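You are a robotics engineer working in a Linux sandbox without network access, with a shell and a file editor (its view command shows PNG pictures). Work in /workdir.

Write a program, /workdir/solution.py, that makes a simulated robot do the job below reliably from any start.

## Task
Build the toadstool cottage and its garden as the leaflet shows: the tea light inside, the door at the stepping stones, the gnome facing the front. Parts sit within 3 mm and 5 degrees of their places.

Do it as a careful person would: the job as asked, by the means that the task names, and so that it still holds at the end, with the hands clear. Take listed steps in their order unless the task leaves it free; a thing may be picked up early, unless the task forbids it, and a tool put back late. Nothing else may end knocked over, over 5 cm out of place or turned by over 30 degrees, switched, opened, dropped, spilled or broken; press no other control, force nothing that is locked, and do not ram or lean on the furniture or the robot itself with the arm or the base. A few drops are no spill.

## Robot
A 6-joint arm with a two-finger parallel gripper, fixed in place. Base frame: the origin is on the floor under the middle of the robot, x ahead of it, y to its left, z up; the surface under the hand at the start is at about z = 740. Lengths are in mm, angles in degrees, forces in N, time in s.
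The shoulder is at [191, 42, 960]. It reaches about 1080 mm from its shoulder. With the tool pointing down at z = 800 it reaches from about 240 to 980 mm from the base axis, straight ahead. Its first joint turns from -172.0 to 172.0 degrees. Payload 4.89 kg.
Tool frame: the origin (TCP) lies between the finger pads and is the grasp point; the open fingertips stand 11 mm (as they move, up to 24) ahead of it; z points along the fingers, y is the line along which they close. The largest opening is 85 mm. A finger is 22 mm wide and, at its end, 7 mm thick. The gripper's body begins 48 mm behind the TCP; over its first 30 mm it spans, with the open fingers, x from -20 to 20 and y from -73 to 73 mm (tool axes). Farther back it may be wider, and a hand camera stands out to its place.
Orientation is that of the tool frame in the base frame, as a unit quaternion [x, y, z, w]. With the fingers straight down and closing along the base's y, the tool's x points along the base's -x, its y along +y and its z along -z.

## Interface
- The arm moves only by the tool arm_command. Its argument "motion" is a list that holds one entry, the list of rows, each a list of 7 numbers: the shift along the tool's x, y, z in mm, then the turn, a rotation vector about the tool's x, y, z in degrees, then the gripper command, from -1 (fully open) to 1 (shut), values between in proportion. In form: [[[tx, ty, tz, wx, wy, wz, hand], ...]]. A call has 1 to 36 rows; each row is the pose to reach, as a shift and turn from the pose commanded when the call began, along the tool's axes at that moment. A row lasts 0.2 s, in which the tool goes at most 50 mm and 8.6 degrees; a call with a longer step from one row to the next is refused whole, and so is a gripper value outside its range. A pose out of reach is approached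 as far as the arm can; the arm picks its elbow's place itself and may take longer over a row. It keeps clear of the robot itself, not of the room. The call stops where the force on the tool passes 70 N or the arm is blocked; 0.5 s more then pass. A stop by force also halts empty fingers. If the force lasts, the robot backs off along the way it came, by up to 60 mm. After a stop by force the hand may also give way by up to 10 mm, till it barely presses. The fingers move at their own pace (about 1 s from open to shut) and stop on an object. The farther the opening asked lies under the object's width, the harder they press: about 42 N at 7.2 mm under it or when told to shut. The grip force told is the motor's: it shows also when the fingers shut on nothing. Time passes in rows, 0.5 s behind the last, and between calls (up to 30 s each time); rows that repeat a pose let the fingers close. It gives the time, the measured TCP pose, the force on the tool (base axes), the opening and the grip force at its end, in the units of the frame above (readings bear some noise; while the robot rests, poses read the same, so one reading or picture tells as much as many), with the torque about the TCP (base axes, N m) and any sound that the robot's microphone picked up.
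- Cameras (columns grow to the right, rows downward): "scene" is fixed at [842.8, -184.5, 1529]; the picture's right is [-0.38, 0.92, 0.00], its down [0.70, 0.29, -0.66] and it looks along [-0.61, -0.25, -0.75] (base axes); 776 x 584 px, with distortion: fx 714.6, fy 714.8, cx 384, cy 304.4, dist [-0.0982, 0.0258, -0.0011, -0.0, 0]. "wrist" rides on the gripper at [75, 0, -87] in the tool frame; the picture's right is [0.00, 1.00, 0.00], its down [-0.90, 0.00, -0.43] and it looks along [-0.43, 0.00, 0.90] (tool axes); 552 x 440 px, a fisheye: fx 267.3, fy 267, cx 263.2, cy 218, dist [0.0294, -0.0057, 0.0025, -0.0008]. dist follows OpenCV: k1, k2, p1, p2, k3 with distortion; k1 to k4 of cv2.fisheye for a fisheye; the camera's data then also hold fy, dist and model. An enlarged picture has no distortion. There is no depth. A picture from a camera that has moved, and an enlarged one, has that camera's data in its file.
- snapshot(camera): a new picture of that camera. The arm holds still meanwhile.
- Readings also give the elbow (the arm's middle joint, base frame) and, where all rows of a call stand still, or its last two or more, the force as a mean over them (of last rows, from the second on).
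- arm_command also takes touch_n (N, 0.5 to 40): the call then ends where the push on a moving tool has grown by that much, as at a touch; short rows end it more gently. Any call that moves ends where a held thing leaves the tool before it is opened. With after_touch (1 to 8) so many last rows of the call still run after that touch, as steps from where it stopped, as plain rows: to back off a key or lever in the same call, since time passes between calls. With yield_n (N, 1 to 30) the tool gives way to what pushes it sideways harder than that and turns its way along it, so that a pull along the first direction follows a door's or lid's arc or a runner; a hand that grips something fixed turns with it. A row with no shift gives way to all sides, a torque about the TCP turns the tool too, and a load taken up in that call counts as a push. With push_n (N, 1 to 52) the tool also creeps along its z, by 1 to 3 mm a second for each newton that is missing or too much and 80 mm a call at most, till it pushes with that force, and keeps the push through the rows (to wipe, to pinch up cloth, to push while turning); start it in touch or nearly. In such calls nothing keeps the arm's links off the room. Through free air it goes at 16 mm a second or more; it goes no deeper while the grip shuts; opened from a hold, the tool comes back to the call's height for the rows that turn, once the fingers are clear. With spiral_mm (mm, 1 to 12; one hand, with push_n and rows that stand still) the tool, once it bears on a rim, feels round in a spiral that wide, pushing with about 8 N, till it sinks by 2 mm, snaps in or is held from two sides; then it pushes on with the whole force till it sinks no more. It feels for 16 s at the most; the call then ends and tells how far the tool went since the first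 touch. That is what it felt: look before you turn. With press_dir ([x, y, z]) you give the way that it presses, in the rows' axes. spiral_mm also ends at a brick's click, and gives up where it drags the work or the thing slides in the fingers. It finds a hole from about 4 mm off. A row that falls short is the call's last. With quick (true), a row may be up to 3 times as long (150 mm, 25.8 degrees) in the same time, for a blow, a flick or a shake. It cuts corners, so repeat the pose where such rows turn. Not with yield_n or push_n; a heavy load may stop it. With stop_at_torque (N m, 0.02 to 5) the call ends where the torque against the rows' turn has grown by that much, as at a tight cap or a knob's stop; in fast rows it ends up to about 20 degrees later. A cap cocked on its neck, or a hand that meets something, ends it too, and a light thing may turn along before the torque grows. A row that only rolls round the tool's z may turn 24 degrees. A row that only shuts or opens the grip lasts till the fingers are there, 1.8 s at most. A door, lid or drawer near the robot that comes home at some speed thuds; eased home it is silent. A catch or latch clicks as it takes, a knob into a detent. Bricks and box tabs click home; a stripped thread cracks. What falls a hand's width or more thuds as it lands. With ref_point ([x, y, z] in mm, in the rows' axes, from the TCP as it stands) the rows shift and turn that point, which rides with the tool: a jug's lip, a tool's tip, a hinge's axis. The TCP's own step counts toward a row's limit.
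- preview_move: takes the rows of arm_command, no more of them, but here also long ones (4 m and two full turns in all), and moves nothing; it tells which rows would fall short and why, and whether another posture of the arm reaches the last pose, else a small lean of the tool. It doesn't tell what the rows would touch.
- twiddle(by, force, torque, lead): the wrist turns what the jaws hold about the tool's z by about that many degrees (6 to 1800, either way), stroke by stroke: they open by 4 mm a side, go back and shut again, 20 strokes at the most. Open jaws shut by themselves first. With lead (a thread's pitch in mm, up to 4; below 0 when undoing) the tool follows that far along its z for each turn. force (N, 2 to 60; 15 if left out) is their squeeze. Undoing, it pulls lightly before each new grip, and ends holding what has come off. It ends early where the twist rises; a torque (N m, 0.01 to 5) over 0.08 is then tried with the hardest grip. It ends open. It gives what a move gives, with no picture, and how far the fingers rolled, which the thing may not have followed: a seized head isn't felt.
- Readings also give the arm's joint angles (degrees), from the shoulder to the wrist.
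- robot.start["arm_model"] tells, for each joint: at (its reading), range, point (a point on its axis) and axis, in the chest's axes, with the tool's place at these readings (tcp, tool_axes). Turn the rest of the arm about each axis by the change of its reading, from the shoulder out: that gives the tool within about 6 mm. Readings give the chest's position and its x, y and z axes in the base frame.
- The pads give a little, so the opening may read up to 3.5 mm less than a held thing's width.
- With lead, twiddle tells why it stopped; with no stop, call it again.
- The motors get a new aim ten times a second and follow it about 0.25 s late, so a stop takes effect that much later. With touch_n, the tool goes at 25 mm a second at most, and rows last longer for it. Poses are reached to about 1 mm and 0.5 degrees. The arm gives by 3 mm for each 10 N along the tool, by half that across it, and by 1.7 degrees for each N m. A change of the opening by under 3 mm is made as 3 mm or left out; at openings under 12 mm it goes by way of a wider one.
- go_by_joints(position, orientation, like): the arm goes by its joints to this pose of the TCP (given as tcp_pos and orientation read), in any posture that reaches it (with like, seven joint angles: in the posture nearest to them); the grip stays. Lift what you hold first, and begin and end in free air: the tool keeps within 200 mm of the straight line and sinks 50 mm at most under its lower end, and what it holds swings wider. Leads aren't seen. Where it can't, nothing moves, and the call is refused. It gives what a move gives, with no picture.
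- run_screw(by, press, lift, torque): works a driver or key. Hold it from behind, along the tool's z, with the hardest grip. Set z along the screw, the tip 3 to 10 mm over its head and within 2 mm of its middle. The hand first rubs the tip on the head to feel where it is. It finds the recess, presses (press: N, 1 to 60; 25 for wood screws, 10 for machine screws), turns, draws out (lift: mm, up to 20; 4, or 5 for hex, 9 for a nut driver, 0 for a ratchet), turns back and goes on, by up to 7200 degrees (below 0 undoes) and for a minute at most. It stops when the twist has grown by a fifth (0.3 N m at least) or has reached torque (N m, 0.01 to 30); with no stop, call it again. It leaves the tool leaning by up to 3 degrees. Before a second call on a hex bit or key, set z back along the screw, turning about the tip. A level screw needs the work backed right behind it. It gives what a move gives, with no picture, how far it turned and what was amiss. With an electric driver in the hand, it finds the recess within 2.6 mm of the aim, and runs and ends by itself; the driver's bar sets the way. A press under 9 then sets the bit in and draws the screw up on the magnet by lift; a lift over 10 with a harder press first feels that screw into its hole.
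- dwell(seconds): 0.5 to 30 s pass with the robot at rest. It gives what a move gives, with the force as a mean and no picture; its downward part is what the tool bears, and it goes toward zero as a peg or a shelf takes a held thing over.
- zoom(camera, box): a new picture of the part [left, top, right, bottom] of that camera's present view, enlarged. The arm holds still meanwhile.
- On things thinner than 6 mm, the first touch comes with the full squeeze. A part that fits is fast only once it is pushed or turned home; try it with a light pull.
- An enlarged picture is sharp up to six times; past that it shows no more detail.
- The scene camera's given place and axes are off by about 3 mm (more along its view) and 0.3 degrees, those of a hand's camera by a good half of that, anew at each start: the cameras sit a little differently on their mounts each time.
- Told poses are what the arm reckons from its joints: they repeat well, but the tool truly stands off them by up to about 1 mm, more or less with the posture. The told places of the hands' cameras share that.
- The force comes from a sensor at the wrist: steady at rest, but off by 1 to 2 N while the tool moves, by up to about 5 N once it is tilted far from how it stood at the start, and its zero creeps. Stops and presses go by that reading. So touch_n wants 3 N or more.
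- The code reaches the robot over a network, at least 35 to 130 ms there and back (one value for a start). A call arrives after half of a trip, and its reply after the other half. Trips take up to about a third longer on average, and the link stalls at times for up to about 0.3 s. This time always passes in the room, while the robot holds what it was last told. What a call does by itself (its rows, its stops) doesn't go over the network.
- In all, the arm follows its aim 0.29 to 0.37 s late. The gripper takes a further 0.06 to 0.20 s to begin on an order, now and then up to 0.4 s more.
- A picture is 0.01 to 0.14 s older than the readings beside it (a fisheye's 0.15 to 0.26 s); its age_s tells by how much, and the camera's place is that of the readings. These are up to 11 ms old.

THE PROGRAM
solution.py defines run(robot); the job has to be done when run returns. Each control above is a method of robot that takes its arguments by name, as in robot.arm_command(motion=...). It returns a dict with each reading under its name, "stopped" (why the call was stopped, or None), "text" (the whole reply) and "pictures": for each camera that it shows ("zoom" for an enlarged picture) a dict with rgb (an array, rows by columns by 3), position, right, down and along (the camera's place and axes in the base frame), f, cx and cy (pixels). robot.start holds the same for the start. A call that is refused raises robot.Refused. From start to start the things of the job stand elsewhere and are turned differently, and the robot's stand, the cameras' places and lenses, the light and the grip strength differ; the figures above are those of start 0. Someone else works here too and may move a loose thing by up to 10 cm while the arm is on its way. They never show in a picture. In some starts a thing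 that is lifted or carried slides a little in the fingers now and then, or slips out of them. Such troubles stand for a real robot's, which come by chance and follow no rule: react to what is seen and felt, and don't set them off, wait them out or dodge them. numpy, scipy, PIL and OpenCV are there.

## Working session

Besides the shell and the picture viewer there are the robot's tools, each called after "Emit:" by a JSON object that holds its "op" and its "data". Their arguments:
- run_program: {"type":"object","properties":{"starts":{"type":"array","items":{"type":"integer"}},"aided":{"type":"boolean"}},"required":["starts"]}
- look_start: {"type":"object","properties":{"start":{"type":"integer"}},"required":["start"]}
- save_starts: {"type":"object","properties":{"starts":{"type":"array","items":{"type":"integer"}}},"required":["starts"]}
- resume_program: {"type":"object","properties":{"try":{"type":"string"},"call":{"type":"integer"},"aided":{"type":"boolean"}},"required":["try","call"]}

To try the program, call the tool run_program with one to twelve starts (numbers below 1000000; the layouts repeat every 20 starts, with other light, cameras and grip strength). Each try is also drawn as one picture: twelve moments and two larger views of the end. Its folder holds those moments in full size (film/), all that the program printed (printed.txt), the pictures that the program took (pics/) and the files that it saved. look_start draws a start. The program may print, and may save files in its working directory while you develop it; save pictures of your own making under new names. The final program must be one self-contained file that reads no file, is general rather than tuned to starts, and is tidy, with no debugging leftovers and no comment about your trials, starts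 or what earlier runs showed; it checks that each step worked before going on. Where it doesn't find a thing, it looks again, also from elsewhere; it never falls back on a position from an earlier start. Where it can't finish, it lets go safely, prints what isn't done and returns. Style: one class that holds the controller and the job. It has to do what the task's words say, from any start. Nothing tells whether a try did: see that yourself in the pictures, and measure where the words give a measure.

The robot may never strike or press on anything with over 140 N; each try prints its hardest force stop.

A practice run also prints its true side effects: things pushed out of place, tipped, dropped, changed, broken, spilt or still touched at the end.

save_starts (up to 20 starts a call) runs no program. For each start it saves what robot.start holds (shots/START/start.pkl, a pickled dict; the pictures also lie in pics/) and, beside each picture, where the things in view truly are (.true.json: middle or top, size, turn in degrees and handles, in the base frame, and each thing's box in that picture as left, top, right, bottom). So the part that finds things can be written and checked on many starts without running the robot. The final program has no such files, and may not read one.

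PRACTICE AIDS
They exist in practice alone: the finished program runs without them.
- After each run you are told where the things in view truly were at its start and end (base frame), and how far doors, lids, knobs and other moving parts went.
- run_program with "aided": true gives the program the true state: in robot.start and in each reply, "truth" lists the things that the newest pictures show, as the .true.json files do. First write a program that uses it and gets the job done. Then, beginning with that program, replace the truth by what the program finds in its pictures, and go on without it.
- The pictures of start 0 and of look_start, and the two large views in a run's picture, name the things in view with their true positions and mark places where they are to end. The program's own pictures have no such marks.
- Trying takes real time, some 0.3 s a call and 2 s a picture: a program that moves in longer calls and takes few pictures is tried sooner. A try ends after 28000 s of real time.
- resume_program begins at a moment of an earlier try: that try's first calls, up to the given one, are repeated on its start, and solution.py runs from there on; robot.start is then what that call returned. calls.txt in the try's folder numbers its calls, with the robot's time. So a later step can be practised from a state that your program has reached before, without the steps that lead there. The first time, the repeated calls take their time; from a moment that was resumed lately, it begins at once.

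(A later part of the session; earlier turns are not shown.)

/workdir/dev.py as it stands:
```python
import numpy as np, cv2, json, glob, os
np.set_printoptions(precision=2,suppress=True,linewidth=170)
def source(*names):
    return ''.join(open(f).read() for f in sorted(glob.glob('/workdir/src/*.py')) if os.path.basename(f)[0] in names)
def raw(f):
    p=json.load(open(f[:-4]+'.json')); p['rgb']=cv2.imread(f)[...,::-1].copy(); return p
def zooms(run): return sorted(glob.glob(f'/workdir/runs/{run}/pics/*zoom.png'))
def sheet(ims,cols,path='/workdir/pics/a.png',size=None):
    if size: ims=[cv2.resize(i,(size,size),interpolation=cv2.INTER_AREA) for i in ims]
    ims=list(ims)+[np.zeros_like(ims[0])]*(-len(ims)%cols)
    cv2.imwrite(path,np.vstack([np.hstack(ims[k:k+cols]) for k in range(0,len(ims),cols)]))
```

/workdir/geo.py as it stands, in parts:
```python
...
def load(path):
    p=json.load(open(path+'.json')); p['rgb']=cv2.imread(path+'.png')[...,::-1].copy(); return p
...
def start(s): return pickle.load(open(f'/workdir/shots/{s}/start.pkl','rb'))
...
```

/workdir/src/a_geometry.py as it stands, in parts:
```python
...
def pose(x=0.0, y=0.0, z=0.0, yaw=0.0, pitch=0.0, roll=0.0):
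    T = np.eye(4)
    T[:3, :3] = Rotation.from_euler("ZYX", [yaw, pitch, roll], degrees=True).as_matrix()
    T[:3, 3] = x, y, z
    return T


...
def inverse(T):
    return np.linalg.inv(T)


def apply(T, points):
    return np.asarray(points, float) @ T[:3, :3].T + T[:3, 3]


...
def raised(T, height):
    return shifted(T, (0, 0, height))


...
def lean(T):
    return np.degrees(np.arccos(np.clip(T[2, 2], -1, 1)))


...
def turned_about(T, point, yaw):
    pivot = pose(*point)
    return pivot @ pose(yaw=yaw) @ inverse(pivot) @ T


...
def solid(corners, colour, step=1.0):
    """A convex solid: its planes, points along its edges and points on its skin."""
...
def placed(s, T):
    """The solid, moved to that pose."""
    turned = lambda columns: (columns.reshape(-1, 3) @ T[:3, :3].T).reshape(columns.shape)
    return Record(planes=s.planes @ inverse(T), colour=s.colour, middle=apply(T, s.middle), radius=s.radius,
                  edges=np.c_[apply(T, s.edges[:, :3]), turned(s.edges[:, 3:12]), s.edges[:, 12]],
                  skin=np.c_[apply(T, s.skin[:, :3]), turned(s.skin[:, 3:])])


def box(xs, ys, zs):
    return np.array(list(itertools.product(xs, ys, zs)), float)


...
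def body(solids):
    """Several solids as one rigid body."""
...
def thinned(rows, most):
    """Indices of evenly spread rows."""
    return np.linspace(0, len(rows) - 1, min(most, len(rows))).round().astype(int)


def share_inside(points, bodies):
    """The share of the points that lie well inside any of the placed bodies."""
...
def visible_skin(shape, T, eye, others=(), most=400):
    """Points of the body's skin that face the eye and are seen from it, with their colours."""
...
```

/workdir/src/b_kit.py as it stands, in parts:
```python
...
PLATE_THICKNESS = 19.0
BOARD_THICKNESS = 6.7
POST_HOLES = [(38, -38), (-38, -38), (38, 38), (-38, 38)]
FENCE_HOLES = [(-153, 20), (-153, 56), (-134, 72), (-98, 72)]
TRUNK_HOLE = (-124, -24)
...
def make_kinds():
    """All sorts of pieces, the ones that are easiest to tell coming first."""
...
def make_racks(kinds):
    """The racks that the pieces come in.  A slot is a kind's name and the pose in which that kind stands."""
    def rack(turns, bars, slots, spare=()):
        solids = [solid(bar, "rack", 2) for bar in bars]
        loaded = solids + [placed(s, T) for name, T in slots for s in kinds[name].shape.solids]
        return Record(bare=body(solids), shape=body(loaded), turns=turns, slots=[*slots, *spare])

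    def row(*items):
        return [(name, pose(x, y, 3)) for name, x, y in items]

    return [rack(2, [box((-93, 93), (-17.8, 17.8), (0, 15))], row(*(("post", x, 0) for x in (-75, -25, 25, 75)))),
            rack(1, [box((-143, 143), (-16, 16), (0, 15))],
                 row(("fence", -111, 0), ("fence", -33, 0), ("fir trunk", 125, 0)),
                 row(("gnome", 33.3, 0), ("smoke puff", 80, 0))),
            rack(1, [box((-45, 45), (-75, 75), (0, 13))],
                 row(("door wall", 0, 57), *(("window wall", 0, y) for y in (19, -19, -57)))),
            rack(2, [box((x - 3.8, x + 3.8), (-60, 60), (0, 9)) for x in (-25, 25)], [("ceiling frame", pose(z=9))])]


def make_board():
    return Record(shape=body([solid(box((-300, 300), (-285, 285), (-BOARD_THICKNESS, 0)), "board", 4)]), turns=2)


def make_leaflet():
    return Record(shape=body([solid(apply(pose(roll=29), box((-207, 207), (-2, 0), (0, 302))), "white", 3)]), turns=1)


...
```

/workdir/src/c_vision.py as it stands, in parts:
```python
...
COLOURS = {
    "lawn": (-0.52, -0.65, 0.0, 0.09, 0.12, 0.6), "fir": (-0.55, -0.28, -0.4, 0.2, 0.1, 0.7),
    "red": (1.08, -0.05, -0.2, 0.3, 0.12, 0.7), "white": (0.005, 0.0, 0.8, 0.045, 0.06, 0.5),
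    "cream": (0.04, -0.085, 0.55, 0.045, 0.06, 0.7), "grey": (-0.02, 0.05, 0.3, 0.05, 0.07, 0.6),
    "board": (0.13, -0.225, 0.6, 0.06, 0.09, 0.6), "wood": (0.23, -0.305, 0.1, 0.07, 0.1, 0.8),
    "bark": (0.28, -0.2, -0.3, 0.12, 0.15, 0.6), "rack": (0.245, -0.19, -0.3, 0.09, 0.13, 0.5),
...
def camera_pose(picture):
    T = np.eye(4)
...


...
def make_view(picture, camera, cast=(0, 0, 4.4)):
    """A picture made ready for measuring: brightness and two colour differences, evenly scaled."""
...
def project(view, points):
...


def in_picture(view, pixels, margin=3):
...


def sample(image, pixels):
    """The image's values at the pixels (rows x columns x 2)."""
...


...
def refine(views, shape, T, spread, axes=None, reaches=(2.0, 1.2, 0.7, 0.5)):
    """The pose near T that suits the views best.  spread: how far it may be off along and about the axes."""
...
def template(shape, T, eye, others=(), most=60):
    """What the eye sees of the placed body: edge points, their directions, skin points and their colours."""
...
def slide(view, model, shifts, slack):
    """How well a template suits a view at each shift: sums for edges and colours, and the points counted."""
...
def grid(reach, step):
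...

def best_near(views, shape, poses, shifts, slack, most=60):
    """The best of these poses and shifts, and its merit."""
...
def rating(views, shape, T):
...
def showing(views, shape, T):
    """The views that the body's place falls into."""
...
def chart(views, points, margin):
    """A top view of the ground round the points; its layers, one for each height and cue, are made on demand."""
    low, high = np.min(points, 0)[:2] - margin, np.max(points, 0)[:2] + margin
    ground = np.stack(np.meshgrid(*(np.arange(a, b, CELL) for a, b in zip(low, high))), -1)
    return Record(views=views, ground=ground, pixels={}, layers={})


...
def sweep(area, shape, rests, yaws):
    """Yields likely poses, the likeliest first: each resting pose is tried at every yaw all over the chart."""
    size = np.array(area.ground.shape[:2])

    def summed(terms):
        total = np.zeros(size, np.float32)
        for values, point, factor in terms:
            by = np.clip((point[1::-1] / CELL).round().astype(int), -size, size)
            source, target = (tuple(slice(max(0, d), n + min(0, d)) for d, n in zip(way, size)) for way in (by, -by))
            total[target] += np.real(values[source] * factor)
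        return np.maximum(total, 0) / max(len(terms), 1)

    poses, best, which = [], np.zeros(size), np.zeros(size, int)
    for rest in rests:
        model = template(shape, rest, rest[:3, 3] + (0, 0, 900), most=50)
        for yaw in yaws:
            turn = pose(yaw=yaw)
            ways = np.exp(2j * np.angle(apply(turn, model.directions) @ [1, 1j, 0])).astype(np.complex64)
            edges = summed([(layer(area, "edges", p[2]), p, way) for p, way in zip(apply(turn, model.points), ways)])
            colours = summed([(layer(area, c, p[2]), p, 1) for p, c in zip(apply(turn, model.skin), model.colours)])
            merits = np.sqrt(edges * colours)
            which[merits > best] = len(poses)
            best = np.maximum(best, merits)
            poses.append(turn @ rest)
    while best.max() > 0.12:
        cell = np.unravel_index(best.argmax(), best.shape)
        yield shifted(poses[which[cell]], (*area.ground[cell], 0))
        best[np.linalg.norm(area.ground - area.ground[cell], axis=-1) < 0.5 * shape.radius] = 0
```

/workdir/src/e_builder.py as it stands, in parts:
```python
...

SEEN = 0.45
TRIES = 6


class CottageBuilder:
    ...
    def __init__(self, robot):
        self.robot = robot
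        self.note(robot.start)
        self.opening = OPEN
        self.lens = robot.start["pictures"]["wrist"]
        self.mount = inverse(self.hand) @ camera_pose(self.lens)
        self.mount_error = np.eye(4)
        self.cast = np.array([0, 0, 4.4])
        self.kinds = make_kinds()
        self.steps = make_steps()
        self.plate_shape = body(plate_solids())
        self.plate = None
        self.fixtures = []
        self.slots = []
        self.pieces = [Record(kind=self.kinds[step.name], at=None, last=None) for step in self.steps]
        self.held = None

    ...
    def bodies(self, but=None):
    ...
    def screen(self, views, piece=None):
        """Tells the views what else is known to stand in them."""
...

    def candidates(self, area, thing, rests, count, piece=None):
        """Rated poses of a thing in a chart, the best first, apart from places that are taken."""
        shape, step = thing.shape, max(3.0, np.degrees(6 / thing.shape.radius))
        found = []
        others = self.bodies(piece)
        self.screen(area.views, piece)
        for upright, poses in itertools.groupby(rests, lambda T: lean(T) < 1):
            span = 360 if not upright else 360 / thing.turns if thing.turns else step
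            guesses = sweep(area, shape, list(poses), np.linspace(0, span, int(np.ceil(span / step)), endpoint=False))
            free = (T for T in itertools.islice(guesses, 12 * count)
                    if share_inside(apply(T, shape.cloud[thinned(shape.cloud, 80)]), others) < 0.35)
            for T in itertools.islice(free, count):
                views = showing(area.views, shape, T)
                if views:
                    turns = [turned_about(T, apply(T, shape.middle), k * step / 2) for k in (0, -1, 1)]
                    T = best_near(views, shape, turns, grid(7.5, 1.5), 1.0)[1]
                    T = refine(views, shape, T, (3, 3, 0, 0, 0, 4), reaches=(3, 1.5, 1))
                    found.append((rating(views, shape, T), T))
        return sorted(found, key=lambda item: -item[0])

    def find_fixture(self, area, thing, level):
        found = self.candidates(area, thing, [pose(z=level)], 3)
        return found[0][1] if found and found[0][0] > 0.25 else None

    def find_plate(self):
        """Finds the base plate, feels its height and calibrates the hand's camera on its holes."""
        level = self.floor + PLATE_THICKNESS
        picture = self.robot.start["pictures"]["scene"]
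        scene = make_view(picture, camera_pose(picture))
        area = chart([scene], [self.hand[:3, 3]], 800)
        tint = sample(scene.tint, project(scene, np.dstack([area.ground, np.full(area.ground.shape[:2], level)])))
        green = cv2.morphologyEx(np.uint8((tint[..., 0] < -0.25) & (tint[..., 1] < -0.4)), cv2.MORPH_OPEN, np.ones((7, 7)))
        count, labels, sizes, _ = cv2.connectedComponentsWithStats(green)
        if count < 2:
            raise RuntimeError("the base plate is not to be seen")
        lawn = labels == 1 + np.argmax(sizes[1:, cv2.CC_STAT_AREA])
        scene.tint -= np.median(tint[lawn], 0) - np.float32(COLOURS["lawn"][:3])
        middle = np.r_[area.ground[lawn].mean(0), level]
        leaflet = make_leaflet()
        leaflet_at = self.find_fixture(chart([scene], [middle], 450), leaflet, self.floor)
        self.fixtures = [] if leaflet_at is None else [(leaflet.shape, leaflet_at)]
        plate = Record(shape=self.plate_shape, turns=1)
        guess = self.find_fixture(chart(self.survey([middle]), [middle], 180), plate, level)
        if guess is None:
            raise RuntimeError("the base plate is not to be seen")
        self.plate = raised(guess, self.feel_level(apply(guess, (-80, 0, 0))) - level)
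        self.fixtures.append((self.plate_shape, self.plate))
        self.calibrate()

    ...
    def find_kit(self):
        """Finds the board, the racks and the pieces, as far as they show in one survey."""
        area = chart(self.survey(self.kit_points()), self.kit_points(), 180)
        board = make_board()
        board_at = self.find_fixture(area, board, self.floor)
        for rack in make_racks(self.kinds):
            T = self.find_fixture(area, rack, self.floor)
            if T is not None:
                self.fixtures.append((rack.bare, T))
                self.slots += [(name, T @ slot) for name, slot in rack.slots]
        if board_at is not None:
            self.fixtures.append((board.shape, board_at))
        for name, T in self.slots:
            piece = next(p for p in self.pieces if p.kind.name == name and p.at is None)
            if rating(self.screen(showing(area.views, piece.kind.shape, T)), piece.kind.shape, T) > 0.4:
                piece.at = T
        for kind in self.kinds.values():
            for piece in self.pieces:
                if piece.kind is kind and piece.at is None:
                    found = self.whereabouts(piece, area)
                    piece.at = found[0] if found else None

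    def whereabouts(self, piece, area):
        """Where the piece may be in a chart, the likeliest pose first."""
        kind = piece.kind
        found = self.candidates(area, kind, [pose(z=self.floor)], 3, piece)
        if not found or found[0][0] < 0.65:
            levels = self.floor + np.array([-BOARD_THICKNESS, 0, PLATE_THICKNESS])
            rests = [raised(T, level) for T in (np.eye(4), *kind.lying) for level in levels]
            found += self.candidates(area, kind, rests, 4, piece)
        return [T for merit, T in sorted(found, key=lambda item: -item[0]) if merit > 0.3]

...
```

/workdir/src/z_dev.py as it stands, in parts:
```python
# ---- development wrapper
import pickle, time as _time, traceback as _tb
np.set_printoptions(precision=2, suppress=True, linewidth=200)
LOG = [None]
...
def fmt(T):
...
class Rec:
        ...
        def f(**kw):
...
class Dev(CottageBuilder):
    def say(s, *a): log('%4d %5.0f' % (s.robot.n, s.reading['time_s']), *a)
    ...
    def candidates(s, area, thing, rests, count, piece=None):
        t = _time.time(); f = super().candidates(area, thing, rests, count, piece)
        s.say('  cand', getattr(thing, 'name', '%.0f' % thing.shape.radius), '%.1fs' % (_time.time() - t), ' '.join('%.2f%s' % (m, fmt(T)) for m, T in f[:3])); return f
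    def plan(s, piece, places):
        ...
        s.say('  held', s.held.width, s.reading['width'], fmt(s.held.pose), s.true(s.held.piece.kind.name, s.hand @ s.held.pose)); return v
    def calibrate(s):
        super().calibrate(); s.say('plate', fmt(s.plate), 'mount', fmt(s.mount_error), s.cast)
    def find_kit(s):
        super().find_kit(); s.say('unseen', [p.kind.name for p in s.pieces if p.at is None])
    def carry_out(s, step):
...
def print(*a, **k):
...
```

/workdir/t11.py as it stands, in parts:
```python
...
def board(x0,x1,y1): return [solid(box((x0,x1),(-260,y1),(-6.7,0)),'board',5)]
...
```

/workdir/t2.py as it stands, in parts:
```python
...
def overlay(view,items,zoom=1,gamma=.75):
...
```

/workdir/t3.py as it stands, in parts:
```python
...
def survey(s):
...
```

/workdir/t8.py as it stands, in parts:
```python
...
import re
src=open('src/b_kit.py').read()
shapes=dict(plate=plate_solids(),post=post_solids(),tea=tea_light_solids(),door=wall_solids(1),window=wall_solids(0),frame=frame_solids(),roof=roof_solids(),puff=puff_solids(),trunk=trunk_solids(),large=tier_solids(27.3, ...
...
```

View /workdir/pics/a.png

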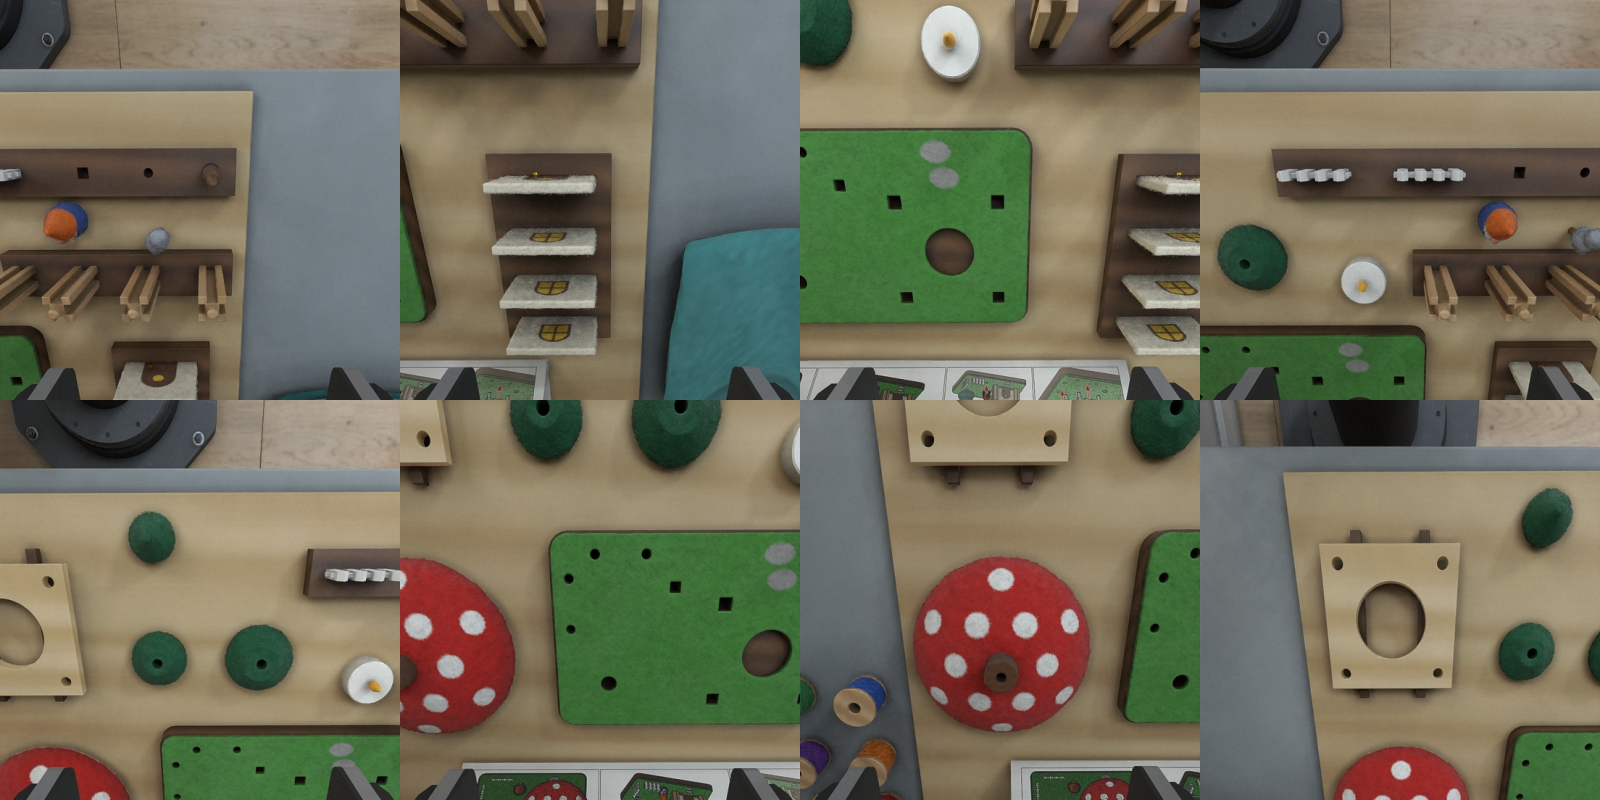

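```bash
cd /workdir && python - <<'E'
import re
p='src/b_kit.py'; s=open(p).read()
a=s.index('    return [rack(2, [box((-93'); b=s.index('def make_board')
s=s[:a]+'''    return [rack(1, [box((-143, 143), (-16, 16), (0, 15))],
                 row(("fence", -111, 0), ("fence", -33, 0), ("fir trunk", 125, 0)),
                 row(("gnome", 33.3, 0), ("smoke puff", 80, 0))),
            rack(2, [box((-93, 93), (-17.8, 17.8), (0, 15))], row(*(("post", x, 0) for x in (-75, -25, 25, 75)))),
            rack(1, [box((-45, 45), (-75, 75), (0, 13))],
                 row(("door wall", 0, 57), *(("window wall", 0, y) for y in (19, -19, -57)))),
            rack(2, [box((x - 3.8, x + 3.8), (-60, 60), (0, 9)) for x in (-25, 25)], [("ceiling frame", pose(z=9))])]


'''+s[b:]
open(p,'w').write(s)
p='src/e_builder.py'; s=open(p).read()
a=s.index('    def candidates('); b=s.index('    def find_plate(')
s=s[:a]+'''    def candidates(self, area, thing, rests, count, piece=None):
        """Rated poses of a thing in a chart, the best first, apart from places that are taken."""
        shape, step = thing.shape, max(3.0, np.degrees(6 / thing.shape.radius))
        found = []
        others = self.bodies(piece)
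        self.screen(area.views, piece)
        for upright, poses in itertools.groupby(rests, lambda T: lean(T) < 1):
            span = 360 if not upright else 360 / thing.turns if thing.turns else step
            guesses = sweep(area, shape, list(poses), np.linspace(0, span, int(np.ceil(span / step)), endpoint=False))
            free = (T for T in itertools.islice(guesses, 12 * count)
                    if share_inside(apply(T, shape.cloud[thinned(shape.cloud, 80)]), others) < 0.35)
            for T in itertools.islice(free, count):
                views = showing(area.views, shape, T)
                if views:
                    turns = (0, -step / 2, step / 2, 180) if thing.turns or not upright else (0,)
                    turned = [turned_about(T, apply(T, shape.middle), turn) for turn in turns]
                    T = best_near(views, shape, turned, grid(7.5, 1.5), 1.0, 100)[1]
                    T = refine(views, shape, T, (3, 3, 0, 0, 0, 4 * (len(turns) > 1)), reaches=(4, 3, 1.5, 1))
                    found.append((rating(views, shape, T), T))
                    if found[-1][0] > SURE:
                        return found[-1:]
        return sorted(found, key=lambda item: -item[0])

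    def find_fixture(self, area, thing, level):
        found = self.candidates(area, thing, [pose(z=level)], 6)
        return found[0][1] if found and found[0][0] > 0.2 else None

'''+s[b:]
s=s.replace('SEEN = 0.45\n','SEEN = 0.45\nSURE = 0.68\n')
s=s.replace('''        board = make_board()
        board_at = self.find_fixture(area, board, self.floor)
''','')
s=s.replace('''        if board_at is not None:
            self.fixtures.append((board.shape, board_at))
''','')
s=s.replace('''                    piece.at = found[0] if found else None
''','''                    piece.at = found[0] if found else None
        self.find_board(area.views)

    def find_board(self, views):
        """Notes the board, on which the plate stands square."""
        shape, middle = make_board(), raised(self.plate, -PLATE_THICKNESS)
        self.screen(views)
        merit, T = best_near(views, shape, [middle, middle @ pose(yaw=90)], grid(120, 4), 2.5, 150)
        if merit > 0.2:
            self.fixtures.append((shape, refine(views, shape, T, (4, 4, 0, 0, 0, 1), reaches=(5, 3, 2))))
''')
open(p,'w').write(s)
p='src/b_kit.py'; s=open(p).read()
s=s.replace('''    return Record(shape=body([solid(box((-300, 300), (-285, 285), (-BOARD_THICKNESS, 0)), "board", 4)]), turns=2)''','''    return body([solid(box((-300, 300), (-285, 285), (-BOARD_THICKNESS, 0)), "board", 4)])''')
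open(p,'w').write(s)
p='src/z_dev.py'; s=open(p).read()
s=s.replace("import pickle,","import warnings; warnings.filterwarnings('ignore', 'Gimbal')\nimport pickle,")
s=s.replace("for m, T in f[:3]","for m, T in f[:2]")
s=s.replace("s.say('unseen',","s.say('board', fmt(s.fixtures[-1][1]), 'unseen',")
open(p,'w').write(s)
E
cat > t12.py <<'E'
from dev import *
import sys,pickle,time
exec(source('a','b','c','d','e','z')); LOG[0]=sys.stdout
from geo import start,truth
class R:
    Refused=KeyError; replay=1
for s in map(int,sys.argv[1:]):
    r=R(); r.start=start(s); t=time.time(); b=Dev(Rec(r)); print('START',s,file=sys.stdout)
    T,C=pickle.load(open(f'/tmp/sv{s}.pkl','rb'))
    V=[make_view(p,camera_pose(p)@C) for p in map(raw,zooms(f'009_start{s}'))]
    tints=[]
    for view in V[8:13]:
        points, colours = visible_skin(b.plate_shape, T, view.camera[:3, 3])
        pixels = project(view, apply(T, points[colours == "lawn"]))
        tints.append(sample(view.tint, pixels[in_picture(view, pixels), None])[:, 0])
    cast = b.cast + np.median(np.vstack(tints), 0) - COLOURS["lawn"][:3]
    V=[make_view(p,camera_pose(p)@C,cast) for p in map(raw,zooms(f'009_start{s}'))]
    b.survey=lambda pts:[V[2]] if len(pts)==1 else V[:8]
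    b.feel_level=lambda p:765.6; b.calibrate=lambda:None
    b.find_plate(); b.plate[:]=T; b.find_kit()
E
ls /tmp/sv*.pkl | wc -l; python t12.py 0 11 | cut -c1-150
```

```text
13
START 0
   0     0   cand 256 4.0s 0.51(275.9 -676.4 746.7|0.3 0.0 0.0) 0.39(293.1 -676.2 746.7|0.3 0.0 0.0)
   0     0   cand 131 0.8s 0.82(322.7 -563.1 765.7|0.1 0.0 0.0)
   0     0   cand 150 3.8s 0.69(415.2 -344.7 746.6|0.2 0.0 0.0)
   0     0   cand 105 5.0s 0.25(477.5 -349.9 746.6|179.3 0.0 0.0) 0.15(471.9 -526.4 746.6|99.5 0.0 0.0)
   0     0   cand 93 1.5s 0.80(496.0 -567.3 746.6|0.1 0.0 0.0)
   0     0   cand 71 1.7s 0.88(45.1 -389.0 746.6|0.3 0.0 0.0)
   0     0   cand roof 1.2s 0.82(52.8 -564.2 746.6|-179.7 0.0 0.0)
   0     0   cand post 0.7s 0.30(453.7 -407.3 746.6|77.6 0.0 0.0) 0.30(430.1 -398.5 746.6|81.8 0.0 0.0)
   0     0   cand post 5.5s 0.42(154.0 -634.5 755.5|0.7 90.0 0.0) 0.40(169.1 -624.5 748.8|-14.2 90.0 0.0)
   0     0   cand post 0.5s 0.30(453.7 -407.3 746.6|77.6 0.0 0.0) 0.30(430.1 -398.5 746.6|81.8 0.0 0.0)
   0     0   cand post 3.3s 0.41(281.7 -631.5 755.5|-178.0 90.0 0.0) 0.40(158.9 -505.0 755.5|-97.3 90.0 0.0)
   0     0   cand post 0.5s 0.30(453.7 -407.3 746.6|77.6 0.0 0.0) 0.30(430.1 -398.5 746.6|81.8 0.0 0.0)
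   0     0   cand post 4.2s 0.50(172.7 -640.5 748.8|2.0 90.0 0.0) 0.41(158.1 -479.1 755.5|-97.0 90.0 0.0)
   0     0   cand post 0.7s 0.30(453.7 -407.3 746.6|77.6 0.0 0.0) 0.30(430.1 -398.5 746.6|81.8 0.0 0.0)
   0     0   cand post 5.3s 0.41(158.1 -479.1 755.5|-97.0 90.0 0.0) 0.40(158.9 -505.0 755.5|-97.3 90.0 0.0)
   0     0   cand tea light 0.3s 0.85(331.9 -429.1 746.6|0.0 0.0 0.0)
   0     0   cand large fir tier 0.4s 0.83(240.5 -411.5 746.6|0.0 0.0 0.0)
   0     0   cand middle fir tier 0.2s 0.83(158.4 -412.0 746.6|0.0 0.0 0.0)
   0     0   cand top fir tier 0.1s 0.80(157.6 -322.3 746.6|0.0 0.0 0.0)
   0     0   cand gnome 1.2s 0.69(434.1 -377.4 746.6|60.0 0.0 0.0)
   0     0   cand smoke puff 0.7s 0.71(501.2 -389.7 746.6|46.9 0.0 0.0)
   0     0 board (270.5 -564.7 746.6|0.0 0.0 0.0) unseen []
START 11
   0     0   cand 256 4.4s 0.22(262.1 -839.4 746.7|-1.1 0.0 0.0) 0.18(278.9 -838.0 746.7|0.4 0.0 0.0)
   0     0   cand 131 0.9s 0.82(320.8 -712.6 765.7|0.2 0.0 0.0)
   0     0   cand 150 4.1s 0.69(412.9 -494.5 746.6|0.3 0.0 0.0)
   0     0   cand 105 5.0s 0.29(410.7 -498.7 746.6|179.7 0.0 0.0) 0.26(466.1 -494.9 746.6|174.5 0.0 0.0)
   0     0   cand 93 3.7s 0.64(494.4 -717.4 746.6|178.1 0.0 0.0) 0.53(493.8 -755.1 746.6|179.2 0.0 0.0)
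   0     0   cand 71 1.5s 0.87(43.2 -538.9 746.6|-179.8 0.0 0.0)
   0     0   cand roof 1.1s 0.84(50.9 -714.1 746.6|-179.8 0.0 0.0)
   0     0   cand post 0.6s 0.32(423.1 -557.1 746.6|-106.4 0.0 0.0) 0.12(366.2 -497.5 746.6|51.4 0.0 0.0)
   0     0   cand post 5.2s 0.43(159.5 -664.8 755.5|-99.2 90.0 0.0) 0.42(490.7 -557.7 739.9|73.5 0.0 0.0)
   0     0   cand post 0.6s 0.32(423.1 -557.1 746.6|-106.4 0.0 0.0) 0.12(366.2 -497.5 746.6|51.4 0.0 0.0)
   0     0   cand post 4.8s 0.42(490.7 -557.7 739.9|73.5 0.0 0.0) 0.38(142.6 -778.7 755.5|-6.1 90.0 0.0)
   0     0   cand post 0.7s 0.32(423.1 -557.1 746.6|-106.4 0.0 0.0) 0.12(366.2 -497.5 746.6|51.4 0.0 0.0)
   0     0   cand post 4.5s 0.38(142.6 -778.7 755.5|-6.1 90.0 0.0) 0.37(245.2 -786.6 748.8|179.9 90.0 0.0)
   0     0   cand post 0.6s 0.32(423.1 -557.1 746.6|-106.4 0.0 0.0) 0.12(366.2 -497.5 746.6|51.4 0.0 0.0)
   0     0   cand post 3.9s 0.42(468.7 -523.4 748.8|13.1 90.0 0.0) 0.37(490.8 -557.4 739.9|73.0 0.0 0.0)
   0     0   cand tea light 0.2s 0.83(313.1 -564.9 746.6|0.0 0.0 0.0)
   0     0   cand large fir tier 0.3s 0.84(238.0 -561.6 746.6|0.0 0.0 0.0)
   0     0   cand middle fir tier 0.1s 0.86(145.8 -505.3 746.6|0.0 0.0 0.0)
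   0     0   cand top fir tier 0.1s 0.84(232.5 -501.3 746.6|0.0 0.0 0.0)
   0     0   cand gnome 1.3s 0.24(-55.4 -794.0 746.6|-87.2 0.0 0.0) 0.21(452.4 -550.0 746.6|178.0 0.0 0.0)
   0     0   cand gnome 16.6s 0.42(444.7 -510.0 757.2|-170.4 0.0 -82.0) 0.26(450.6 -550.8 739.9|-178.8 0.0 0.0)
   0     0   cand smoke puff 0.6s 0.61(564.1 -605.2 746.6|87.1 0.0 0.0) 0.43(-32.7 -843.6 746.6|-86.2 0.0 0.0)
   0     0   cand smoke puff 6.6s 0.61(564.1 -605.2 746.6|87.1 0.0 0.0) 0.57(666.6 -843.9 742.5|132.2 -72.0 0.0)
   0     0 board (268.7 -714.7 746.6|0.1 0.0 0.0) unseen []
```

```bash
cd /workdir && cat > t13.py <<'E'
from t3 import *
K=make_kinds(); R=make_racks(K)
V,T,C=survey(0)
P=T@pose(142.2,140.6,-19)
ims=[]
for v in (V[0],V[3]):
    ims.append(overlay(v,[(R[1].shape,P)],1.4))
    m=template(R[1].shape,P,v.camera[:3,3],(),200); print(slide(v,m,np.zeros((1,3)),.35).ravel())
print(rating(showing(V[:8],R[1].shape,P),R[1].shape,P))
area=chart(V[:8],[P[:3,3]],200)
g=sweep(area,R[1].shape,[pose(z=746.6)],[0,3,90])
for i in range(6): print(next(g)[:3,3])
print(P[:3,3])
sheet(ims,2)
E
python t13.py
```

```text
[0.56 0.88 0.69 0.85]
[0.47 0.7  0.5  0.7 ]
0.6833566870685797
[ 427.14 -349.43  746.6 ]
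[ 359.64 -349.43  746.6 ]
[ 489.64 -479.43  746.6 ]
[ 512.14 -424.43  746.6 ]
[ 479.64 -374.43  746.6 ]
[ 492.14 -531.93  746.6 ]
[ 464.64 -421.93  746.6 ]
```

View /workdir/pics/a.png

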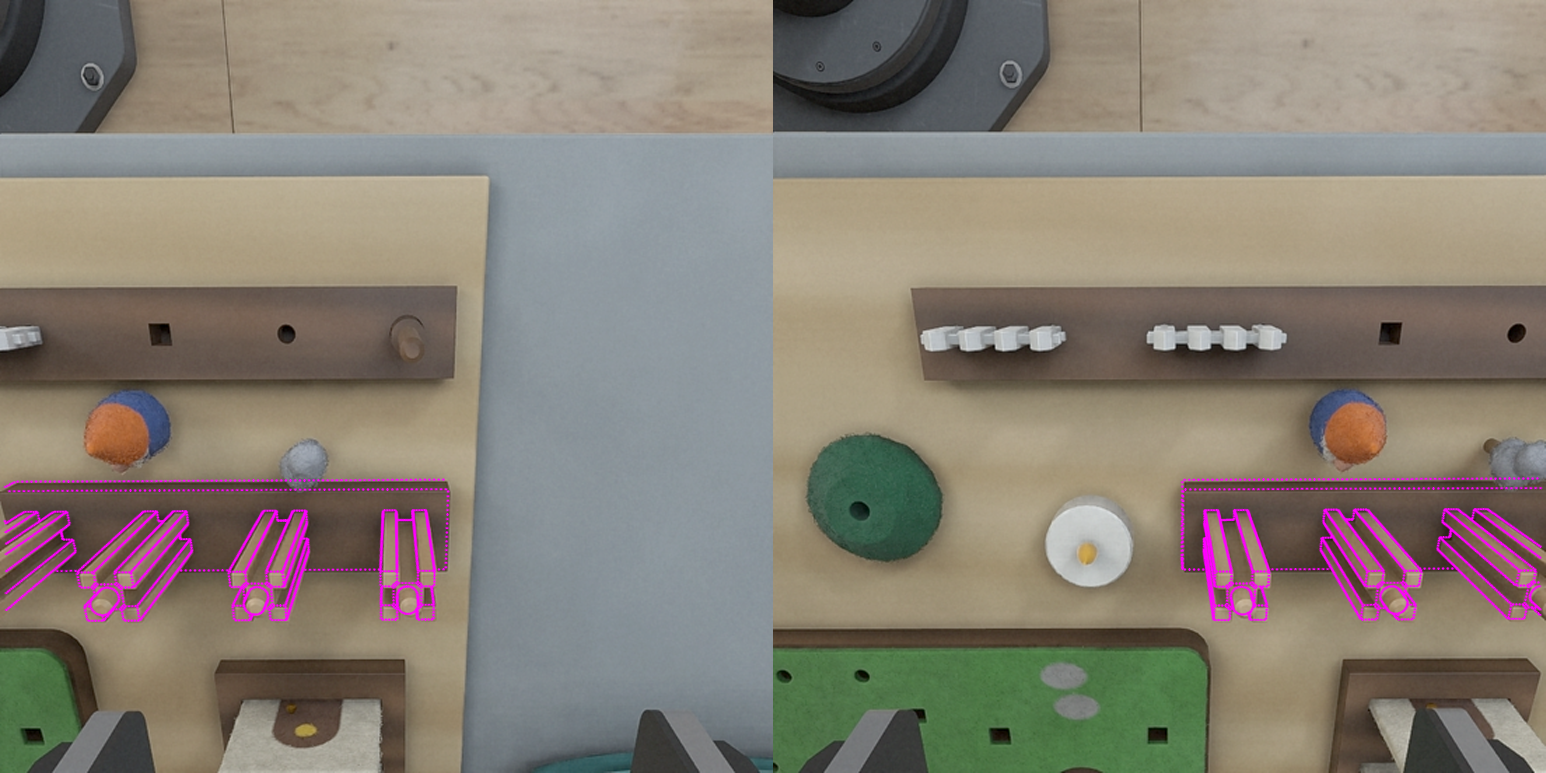

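```bash
cd /workdir && python - <<'E'
p='src/c_vision.py'; s=open(p).read()
s=s.replace('''        model = template(shape, rest, rest[:3, 3] + (0, 0, 900), most=50)
''','''        model = template(shape, rest, rest[:3, 3] + (0, 0, 1e5), most=50)
        flat = np.abs(model.directions[:, 2]) < 0.9
        model.points, model.directions = model.points[flat], model.directions[flat]
''')
s=s.replace("< 0.5 * shape.radius] = 0","< min(0.5 * shape.radius, 25)] = 0")
open(p,'w').write(s)
p='src/e_builder.py'; s=open(p).read()
s=s.replace('''            guesses = sweep(area, shape, list(poses), np.linspace(0, span, int(np.ceil(span / step)), endpoint=False))
            free = (T for T in itertools.islice(guesses, 12 * count)
                    if share_inside(apply(T, shape.cloud[thinned(shape.cloud, 80)]), others) < 0.35)
''','''            guesses = sweep(area, bare, list(poses), np.linspace(0, span, int(np.ceil(span / step)), endpoint=False))
            free = (T for T in itertools.islice(guesses, 12 * count)
                    if share_inside(apply(T, bare.cloud[thinned(bare.cloud, 80)]), others) < 0.35)
''')
s=s.replace('''        found = []
        others = self.bodies(piece)
        self.screen(area.views, piece)
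''','''        bare, others, found = getattr(thing, "bare", shape), self.bodies(piece), []
        self.screen(area.views, piece)
''')
open(p,'w').write(s)
E
(python t12.py 0 11 5 | cut -c14-130 > /tmp/a.txt &  python t12.py 2 3 19 | cut -c14-130 > /tmp/b.txt; wait); grep -v "tier\|roof\|tea" /tmp/a.txt /tmp/b.txt -h
```

```text
cand 256 4.2s 0.51(275.9 -676.4 746.7|0.3 0.0 0.0) 0.39(293.1 -676.2 746.7|0.3 0.0 0.0)
cand 131 0.6s 0.82(322.7 -563.1 765.7|0.1 0.0 0.0)
cand 150 1.7s 0.68(415.3 -344.7 746.6|0.2 0.0 0.0)
cand 105 1.2s 0.73(465.5 -422.5 746.6|0.3 0.0 0.0)
cand 93 1.8s 0.76(496.0 -567.5 746.6|0.1 0.0 0.0)
cand 71 2.8s 0.25(508.3 -429.1 746.6|92.7 0.0 0.0) 0.19(490.6 -636.7 746.6|-94.6 0.0 0.0)
cand ceiling frame 0.6s 0.74(44.8 -387.4 746.6|-0.0 0.0 0.0)
cand gnome 0.8s 0.72(434.1 -377.4 746.6|121.5 0.0 0.0)
cand smoke puff 0.5s 0.71(501.2 -389.7 746.6|46.9 0.0 0.0)
ard (270.6 -564.7 746.6|0.0 0.0 0.0) unseen []

cand 256 3.8s 0.22(262.1 -839.4 746.7|-1.1 0.0 0.0) 0.18(245.4 -840.9 746.7|1.4 0.0 0.0)
cand 131 0.6s 0.82(320.8 -712.6 765.7|0.2 0.0 0.0)
cand 150 1.8s 0.69(412.7 -494.5 746.6|0.3 0.0 0.0)
cand 105 1.1s 0.74(463.1 -572.4 746.6|-179.8 0.0 0.0)
cand 93 1.4s 0.78(493.8 -717.1 746.6|0.3 0.0 0.0)
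cand 71 2.6s 0.23(422.3 -571.5 746.6|102.5 0.0 0.0) 0.21(514.6 -613.4 746.6|88.8 0.0 0.0)
cand ceiling frame 1.0s 0.73(42.9 -539.2 746.6|0.2 0.0 0.0)
cand gnome 1.8s 0.23(452.1 -548.7 746.6|-177.7 0.0 0.0) 0.20(-51.8 -797.1 746.6|5.7 0.0 0.0)
cand gnome 15.7s 0.37(448.7 -508.7 759.3|-178.6 45.0 -90.0) 0.25(449.9 -552.0 739.9|-171.0 0.0 0.0)
cand smoke puff 0.9s 0.61(564.1 -605.2 746.6|87.1 0.0 0.0) 0.43(-32.7 -843.6 746.6|-86.2 0.0 0.0)
cand smoke puff 6.3s 0.61(564.1 -605.2 746.6|87.1 0.0 0.0) 0.57(666.6 -843.9 742.5|132.2 -72.0 0.0)
ard (268.7 -714.7 746.6|0.1 0.0 0.0) unseen []

cand 256 5.1s 0.47(312.7 -794.6 746.7|-2.0 0.0 0.0) 0.42(322.1 -785.2 746.7|2.1 0.0 0.0)
cand 131 1.0s 0.82(371.5 -666.4 765.7|0.1 0.0 0.0)
cand 150 4.2s 0.64(463.9 -448.0 746.6|0.1 0.0 0.0) 0.41(385.5 -448.2 746.6|0.0 0.0 0.0)
cand 105 1.5s 0.76(514.4 -526.0 746.6|0.3 0.0 0.0)
cand 93 1.8s 0.77(545.2 -670.6 746.6|0.4 0.0 0.0)
cand 71 3.4s 0.36(370.7 -488.5 746.6|88.6 0.0 0.0) 0.26(556.9 -530.7 746.6|93.2 0.0 0.0)
cand ceiling frame 0.7s 0.75(94.3 -492.5 746.6|0.2 0.0 0.0)
cand gnome 0.9s 0.68(519.7 -403.4 746.6|-151.6 0.0 0.0)
cand smoke puff 0.5s 0.70(551.1 -489.6 746.6|123.3 0.0 0.0)
ard (319.8 -668.4 746.6|0.1 0.0 0.0) unseen []

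cand 256 3.2s 0.47(266.7 -829.0 746.7|0.0 0.0 0.0) 0.36(239.7 -1123.5 746.7|-179.3 0.0 0.0)
cand 131 0.6s 0.80(322.3 -713.3 765.7|0.1 0.0 0.0)
cand 150 2.6s 0.62(414.3 -494.9 746.6|0.1 0.0 0.0) 0.39(391.2 -495.1 746.6|0.2 0.0 0.0)
cand 105 1.2s 0.76(465.0 -572.7 746.6|0.3 0.0 0.0)
cand 93 1.4s 0.77(495.7 -717.8 746.6|0.2 0.0 0.0)
cand 71 1.8s 0.26(506.9 -576.6 746.6|92.4 0.0 0.0) 0.23(421.2 -495.8 746.6|85.8 0.0 0.0)
cand ceiling frame 0.6s 0.75(44.5 -539.5 746.6|0.2 0.0 0.0)
cand smoke puff 0.9s 0.64(561.1 -611.4 746.6|124.4 0.0 0.0) 0.47(663.6 -824.4 746.6|-53.8 0.0 0.0)
cand smoke puff 4.4s 0.64(561.1 -611.4 746.6|124.4 0.0 0.0) 0.59(667.6 -833.3 742.5|132.8 -72.0 -0.0)
ard (270.1 -715.2 746.6|0.1 0.0 0.0) unseen []

cand 256 3.7s 0.60(224.1 -878.0 746.7|0.6 0.0 0.0) 0.53(231.1 -1171.0 746.7|-179.4 0.0 0.0)
cand 131 0.8s 0.83(269.1 -765.0 765.7|0.1 0.0 0.0)
cand 150 4.4s 0.67(361.7 -546.8 746.6|0.1 0.0 0.0) 0.44(344.9 -546.9 746.6|0.1 0.0 0.0)
cand 105 2.4s 0.74(411.9 -624.7 746.6|0.2 0.0 0.0)
cand 93 2.6s 0.76(442.2 -769.7 746.6|0.1 0.0 0.0)
cand 71 2.9s 0.23(454.5 -629.6 746.6|92.5 0.0 0.0) 0.23(370.4 -624.9 746.6|83.2 0.0 0.0)
cand ceiling frame 0.9s 0.74(-8.2 -590.9 746.6|-179.9 0.0 0.0)
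cand gnome 1.2s 0.73(366.2 -585.7 746.6|117.2 0.0 0.0)
cand smoke puff 0.8s 0.73(436.4 -591.1 746.6|-5.6 0.0 0.0)
ard (217.0 -766.7 746.6|-0.0 0.0 0.0) unseen []

cand 256 4.4s 0.67(272.3 -726.1 746.7|-0.0 0.0 0.0) 0.60(291.1 -726.8 746.7|-1.4 0.0 0.0)
cand 131 0.9s 0.83(323.4 -613.8 765.7|0.1 0.0 0.0)
cand 150 3.6s 0.67(415.7 -395.3 746.6|0.3 0.0 0.0) 0.41(430.8 -395.3 746.6|0.3 0.0 0.0)
cand 105 1.3s 0.73(466.0 -473.2 746.6|-179.7 0.0 0.0)
cand 93 1.8s 0.75(496.5 -618.1 746.6|0.2 0.0 0.0)
cand 71 3.3s 0.19(481.5 -481.0 746.6|87.2 0.0 0.0) 0.19(413.0 -389.9 746.6|-105.0 0.0 0.0)
cand ceiling frame 0.8s 0.75(45.9 -439.8 746.6|0.2 0.0 0.0)
cand gnome 1.3s 0.68(379.8 -364.4 746.6|-164.9 0.0 0.0) 0.23(-48.1 -694.7 746.6|-168.6 0.0 0.0)
cand smoke puff 0.9s 0.39(575.3 -542.2 746.6|-102.2 0.0 0.0) 0.33(14.8 -344.7 746.6|-178.9 0.0 0.0)
cand smoke puff 6.6s 0.55(667.0 -734.7 742.5|131.3 -72.0 0.0) 0.48(655.5 -717.2 768.2|130.1 -72.0 0.0)
ard (271.8 -614.2 746.6|0.4 0.0 0.0) unseen []
```

```bash
cd /workdir && python - <<'E'
p='src/b_kit.py'; s=open(p).read()
s=s.replace('''    def rack(turns, bars, slots, spare=()):
        solids = [solid(bar, "rack", 2) for bar in bars]
        loaded = solids + [placed(s, T) for name, T in slots for s in kinds[name].shape.solids]
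        return Record(bare=body(solids), shape=body(loaded), turns=turns, slots=[*slots, *spare])
''','''    def rack(turns, bars, slots, spare=(), covered=False):
        bare = body([solid(bar, "rack", 2) for bar in bars])
        loaded = body(bare.solids + [placed(s, T) for name, T in slots for s in kinds[name].shape.solids])
        return Record(bare=bare, shape=loaded, cue=loaded if covered else bare, turns=turns, slots=[*slots, *spare])
''')
s=s.replace('''for x in (-25, 25)], [("ceiling frame", pose(z=9))])]''','''for x in (-25, 25)],
                 [("ceiling frame", pose(z=9))], covered=True)]''')
s=s.replace('''    return Record(shape=body([solid(apply(pose(roll=29), box((-207, 207), (-2, 0), (0, 302))), "white", 3)]), turns=1)''',
'''    return body([solid(apply(pose(roll=29), box((-207, 207), (-2, 0), (0, 302))), "white", 3)])''')
open(p,'w').write(s)
p='src/c_vision.py'; s=open(p).read()
s=s.replace('''    return Record(views=views, ground=ground, pixels={}, layers={})''','''    return Record(views=views, ground=ground, wanted=np.ones(ground.shape[:2]), pixels={}, layers={})''')
s=s.replace("merits = np.sqrt(edges * colours)","merits = np.sqrt(edges * colours) * area.wanted")
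open(p,'w').write(s)
p='src/e_builder.py'; s=open(p).read()
s=s.replace('bare, others, found = getattr(thing, "bare", shape)','cue, others, found = getattr(thing, "cue", shape)')
s=s.replace("sweep(area, bare,","sweep(area, cue,").replace("bare.cloud[thinned(bare.cloud, 80)]","cue.cloud[thinned(cue.cloud, 80)]")
s=s.replace("found[0][0] > 0.2 else None","found[0][0] > 0.4 else None")
s=s.replace('''        leaflet = make_leaflet()
        leaflet_at = self.find_fixture(chart([scene], [middle], 450), leaflet, self.floor)
        self.fixtures = [] if leaflet_at is None else [(leaflet.shape, leaflet_at)]
        plate = Record(shape=self.plate_shape, turns=1)
        guess = self.find_fixture(chart(self.survey([middle]), [middle], 180), plate, level)
''','''        views = self.survey([middle])
        guess = self.find_fixture(chart(views, [middle], 180), Record(shape=self.plate_shape, turns=1), level)
''')
s=s.replace('''        self.plate = raised(guess, self.feel''','''        self.find_square([scene, *views], make_leaflet(), [guess @ pose(z=-PLATE_THICKNESS, yaw=a) @ pose(y=-180)
                                                          for a in range(0, 360, 90)])
        self.plate = raised(guess, self.feel''')
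a=s.index('        self.find_board(area.views)'); b=s.index('    def whereabouts')
s=s[:a]+'''
'''+s[b:]
s=s.replace('''    def find_plate(self):''','''    def find_square(self, views, shape, guesses):
        """Notes a large thing that stands square to the plate, near one of the guesses."""
        merit, T = best_near(self.screen(views), shape, guesses, grid(120, 4), 2.5, 150)
        if merit > 0.15:
            self.fixtures.append((shape, refine(views, shape, T, (4, 4, 0, 0, 0, 0.5), reaches=(5, 3, 2))))
        return T

    def find_plate(self):''')
s=s.replace('''        for name, T in self.slots:
            piece = next''','''        middle = raised(self.plate, -PLATE_THICKNESS)
        self.board = self.find_square(area.views, make_board(), [middle, middle @ pose(yaw=90)])
        self.favour_board(area)
        for name, T in self.slots:
            piece = next''')
s=s.replace('''    def whereabouts(self, piece, area):''','''    def favour_board(self, area):
        """Makes finds in the chart count the less, the farther they lie off the board."""
        local = apply(inverse(self.board), np.dstack([area.ground, area.wanted]))[..., :2]
        area.wanted = np.interp((np.abs(local) - BOARD_HALF).max(-1), (30, 100), (1, 0.5))

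    def whereabouts(self, piece, area):''')
s=s.replace('''        kind = piece.kind
        found = self.candidates(area, kind, [pose(z=self.floor)], 3, piece)
        if not found or found[0][0] < 0.65:''','''        kind = piece.kind
        self.favour_board(area)
        found = self.candidates(area, kind, [pose(z=self.floor)], 3, piece)
        if not found or found[0][0] < 0.6:''')
s=s.replace("        self.favour_board(area)\n        for name, T","        for name, T")
s=s.replace("        self.plate = None\n","        self.plate = self.board = None\n")
open(p,'w').write(s)
p='src/b_kit.py'; s=open(p).read()
s=s.replace("BOARD_THICKNESS = 6.7\n","BOARD_THICKNESS = 6.7\nBOARD_HALF = (300, 285)\n")
s=s.replace('''box((-300, 300), (-285, 285), (-BOARD_THICKNESS, 0))''','''box(*((-half, half) for half in BOARD_HALF), (-BOARD_THICKNESS, 0))''')
open(p,'w').write(s)
p='src/z_dev.py'; s=open(p).read()
s=s.replace("s.say('board', fmt(s.fixtures[-1][1]), 'unseen',","s.say('unseen',")
s=s.replace("    def calibrate(s):","""    def find_square(s, views, shape, g):
        n = len(s.fixtures); T = super().find_square(views, shape, g); s.say('  square', len(s.fixtures) - n, fmt(inverse(g[0]) @ s.fixtures[-1][1])); return T
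    def calibrate(s):""")
open(p,'w').write(s)
E
(python t12.py 11 12 8 10 | cut -c11-130 > /tmp/a.txt &  python t12.py 3 19 14 17 | cut -c11-130 > /tmp/b.txt; wait); grep -v "tier\|roof\|tea\|cand 1\|cand 93" /tmp/a.txt /tmp/b.txt -h
```

```text
   square 1 (-53.2 59.9 0.0|0.1 0.0 0.0)
   cand 71 1.6s 0.87(43.2 -538.9 746.6|0.2 0.0 0.0)
   square 1 (-52.0 -1.5 0.0|-0.1 0.0 0.0)
   cand gnome 1.7s 0.23(452.1 -548.7 746.6|-177.7 0.0 0.0) 0.20(-51.8 -797.1 746.6|5.7 0.0 0.0)
   cand gnome 11.0s 0.39(445.0 -508.7 759.3|-171.6 45.0 -90.0) 0.23(538.3 -776.5 780.7|-92.3 0.0 96.0)
   cand smoke puff 0.6s 0.61(564.1 -605.2 746.6|87.1 0.0 0.0) 0.43(-32.7 -843.6 746.6|-86.2 0.0 0.0)
 unseen []

   square 1 (-43.9 59.0 0.0|0.1 0.0 0.0)
   cand 71 1.3s 0.86(93.9 -489.4 746.6|0.2 0.0 0.0)
   square 1 (-52.2 -2.0 0.0|-0.0 0.0 0.0)
   cand smoke puff 0.7s 0.55(631.4 -414.9 746.6|152.5 0.0 0.0) 0.46(202.1 -367.7 746.6|-23.6 0.0 0.0)
   cand smoke puff 4.4s 0.55(631.4 -414.9 746.6|152.5 0.0 0.0) 0.44(616.1 -440.4 749.1|58.6 78.0 0.0)
 unseen []

   square 1 (-46.4 68.5 0.0|-0.0 0.0 0.0)
   cand 71 1.3s 0.83(95.8 -490.3 746.6|0.2 0.0 0.0)
   square 1 (-52.1 -1.4 0.0|-0.0 0.0 0.0)
   cand smoke puff 1.0s 0.64(448.3 -474.1 746.6|-43.2 0.0 0.0) 0.38(21.6 -761.3 746.6|39.1 0.0 0.0)
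 unseen []

   square 1 (-55.0 68.5 0.0|0.1 0.0 0.0)
   cand 71 1.6s 0.86(-7.2 -441.8 746.6|0.2 0.0 0.0)
   square 1 (-52.5 -1.4 0.0|-0.1 0.0 0.0)
   cand smoke puff 0.5s 0.75(330.3 -434.6 746.6|152.5 0.0 0.0)
 unseen []

   square 1 (-46.0 68.2 0.0|0.1 0.0 0.0)
   cand 71 1.2s 0.87(-8.1 -590.7 746.6|0.2 0.0 0.0)
   square 1 (-52.4 -1.7 0.0|-0.1 0.0 0.0)
   cand gnome 1.0s 0.73(366.2 -585.7 746.6|117.2 0.0 0.0)
   cand smoke puff 0.6s 0.73(436.4 -591.1 746.6|-5.6 0.0 0.0)
 unseen []

   square 1 (-51.5 68.4 0.0|0.0 0.0 0.0)
   cand 71 1.1s 0.86(46.1 -439.6 746.6|0.3 0.0 0.0)
   square 1 (-51.9 -0.3 0.0|0.2 0.0 0.0)
   cand gnome 0.8s 0.68(379.8 -364.4 746.6|-164.9 0.0 0.0) 0.23(-48.1 -694.7 746.6|-168.6 0.0 0.0)
   cand smoke puff 0.5s 0.39(575.3 -542.2 746.6|-102.2 0.0 0.0) 0.33(14.8 -344.7 746.6|-178.9 0.0 0.0)
   cand smoke puff 5.6s 0.45(73.3 -331.1 765.6|9.6 0.0 0.0) 0.44(-11.8 -333.8 749.2|168.0 -72.0 0.0)
 unseen []

   square 1 (-49.5 68.3 0.0|0.0 0.0 0.0)
   cand 71 1.5s 0.87(93.2 -541.3 746.6|0.2 0.0 0.0)
   square 1 (-52.1 -15.2 0.0|0.0 0.0 0.0)
   cand gnome 1.2s 0.73(498.0 -465.2 746.6|110.7 0.0 0.0)
   cand smoke puff 0.7s 0.77(590.3 -460.9 746.6|-148.9 0.0 0.0)
 unseen []

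   square 1 (-46.8 68.3 0.0|0.0 0.0 0.0)
   cand 71 1.5s 0.86(93.2 -439.2 746.6|0.3 0.0 0.0)
   square 1 (-52.1 -15.2 0.0|0.1 0.0 0.0)
   cand gnome 1.3s 0.66(478.3 -427.0 746.6|114.7 0.0 0.0) 0.14(0.8 -697.7 746.6|6.6 0.0 0.0)
   cand smoke puff 0.7s 0.71(432.6 -432.5 746.6|35.8 0.0 0.0)
 unseen []
```

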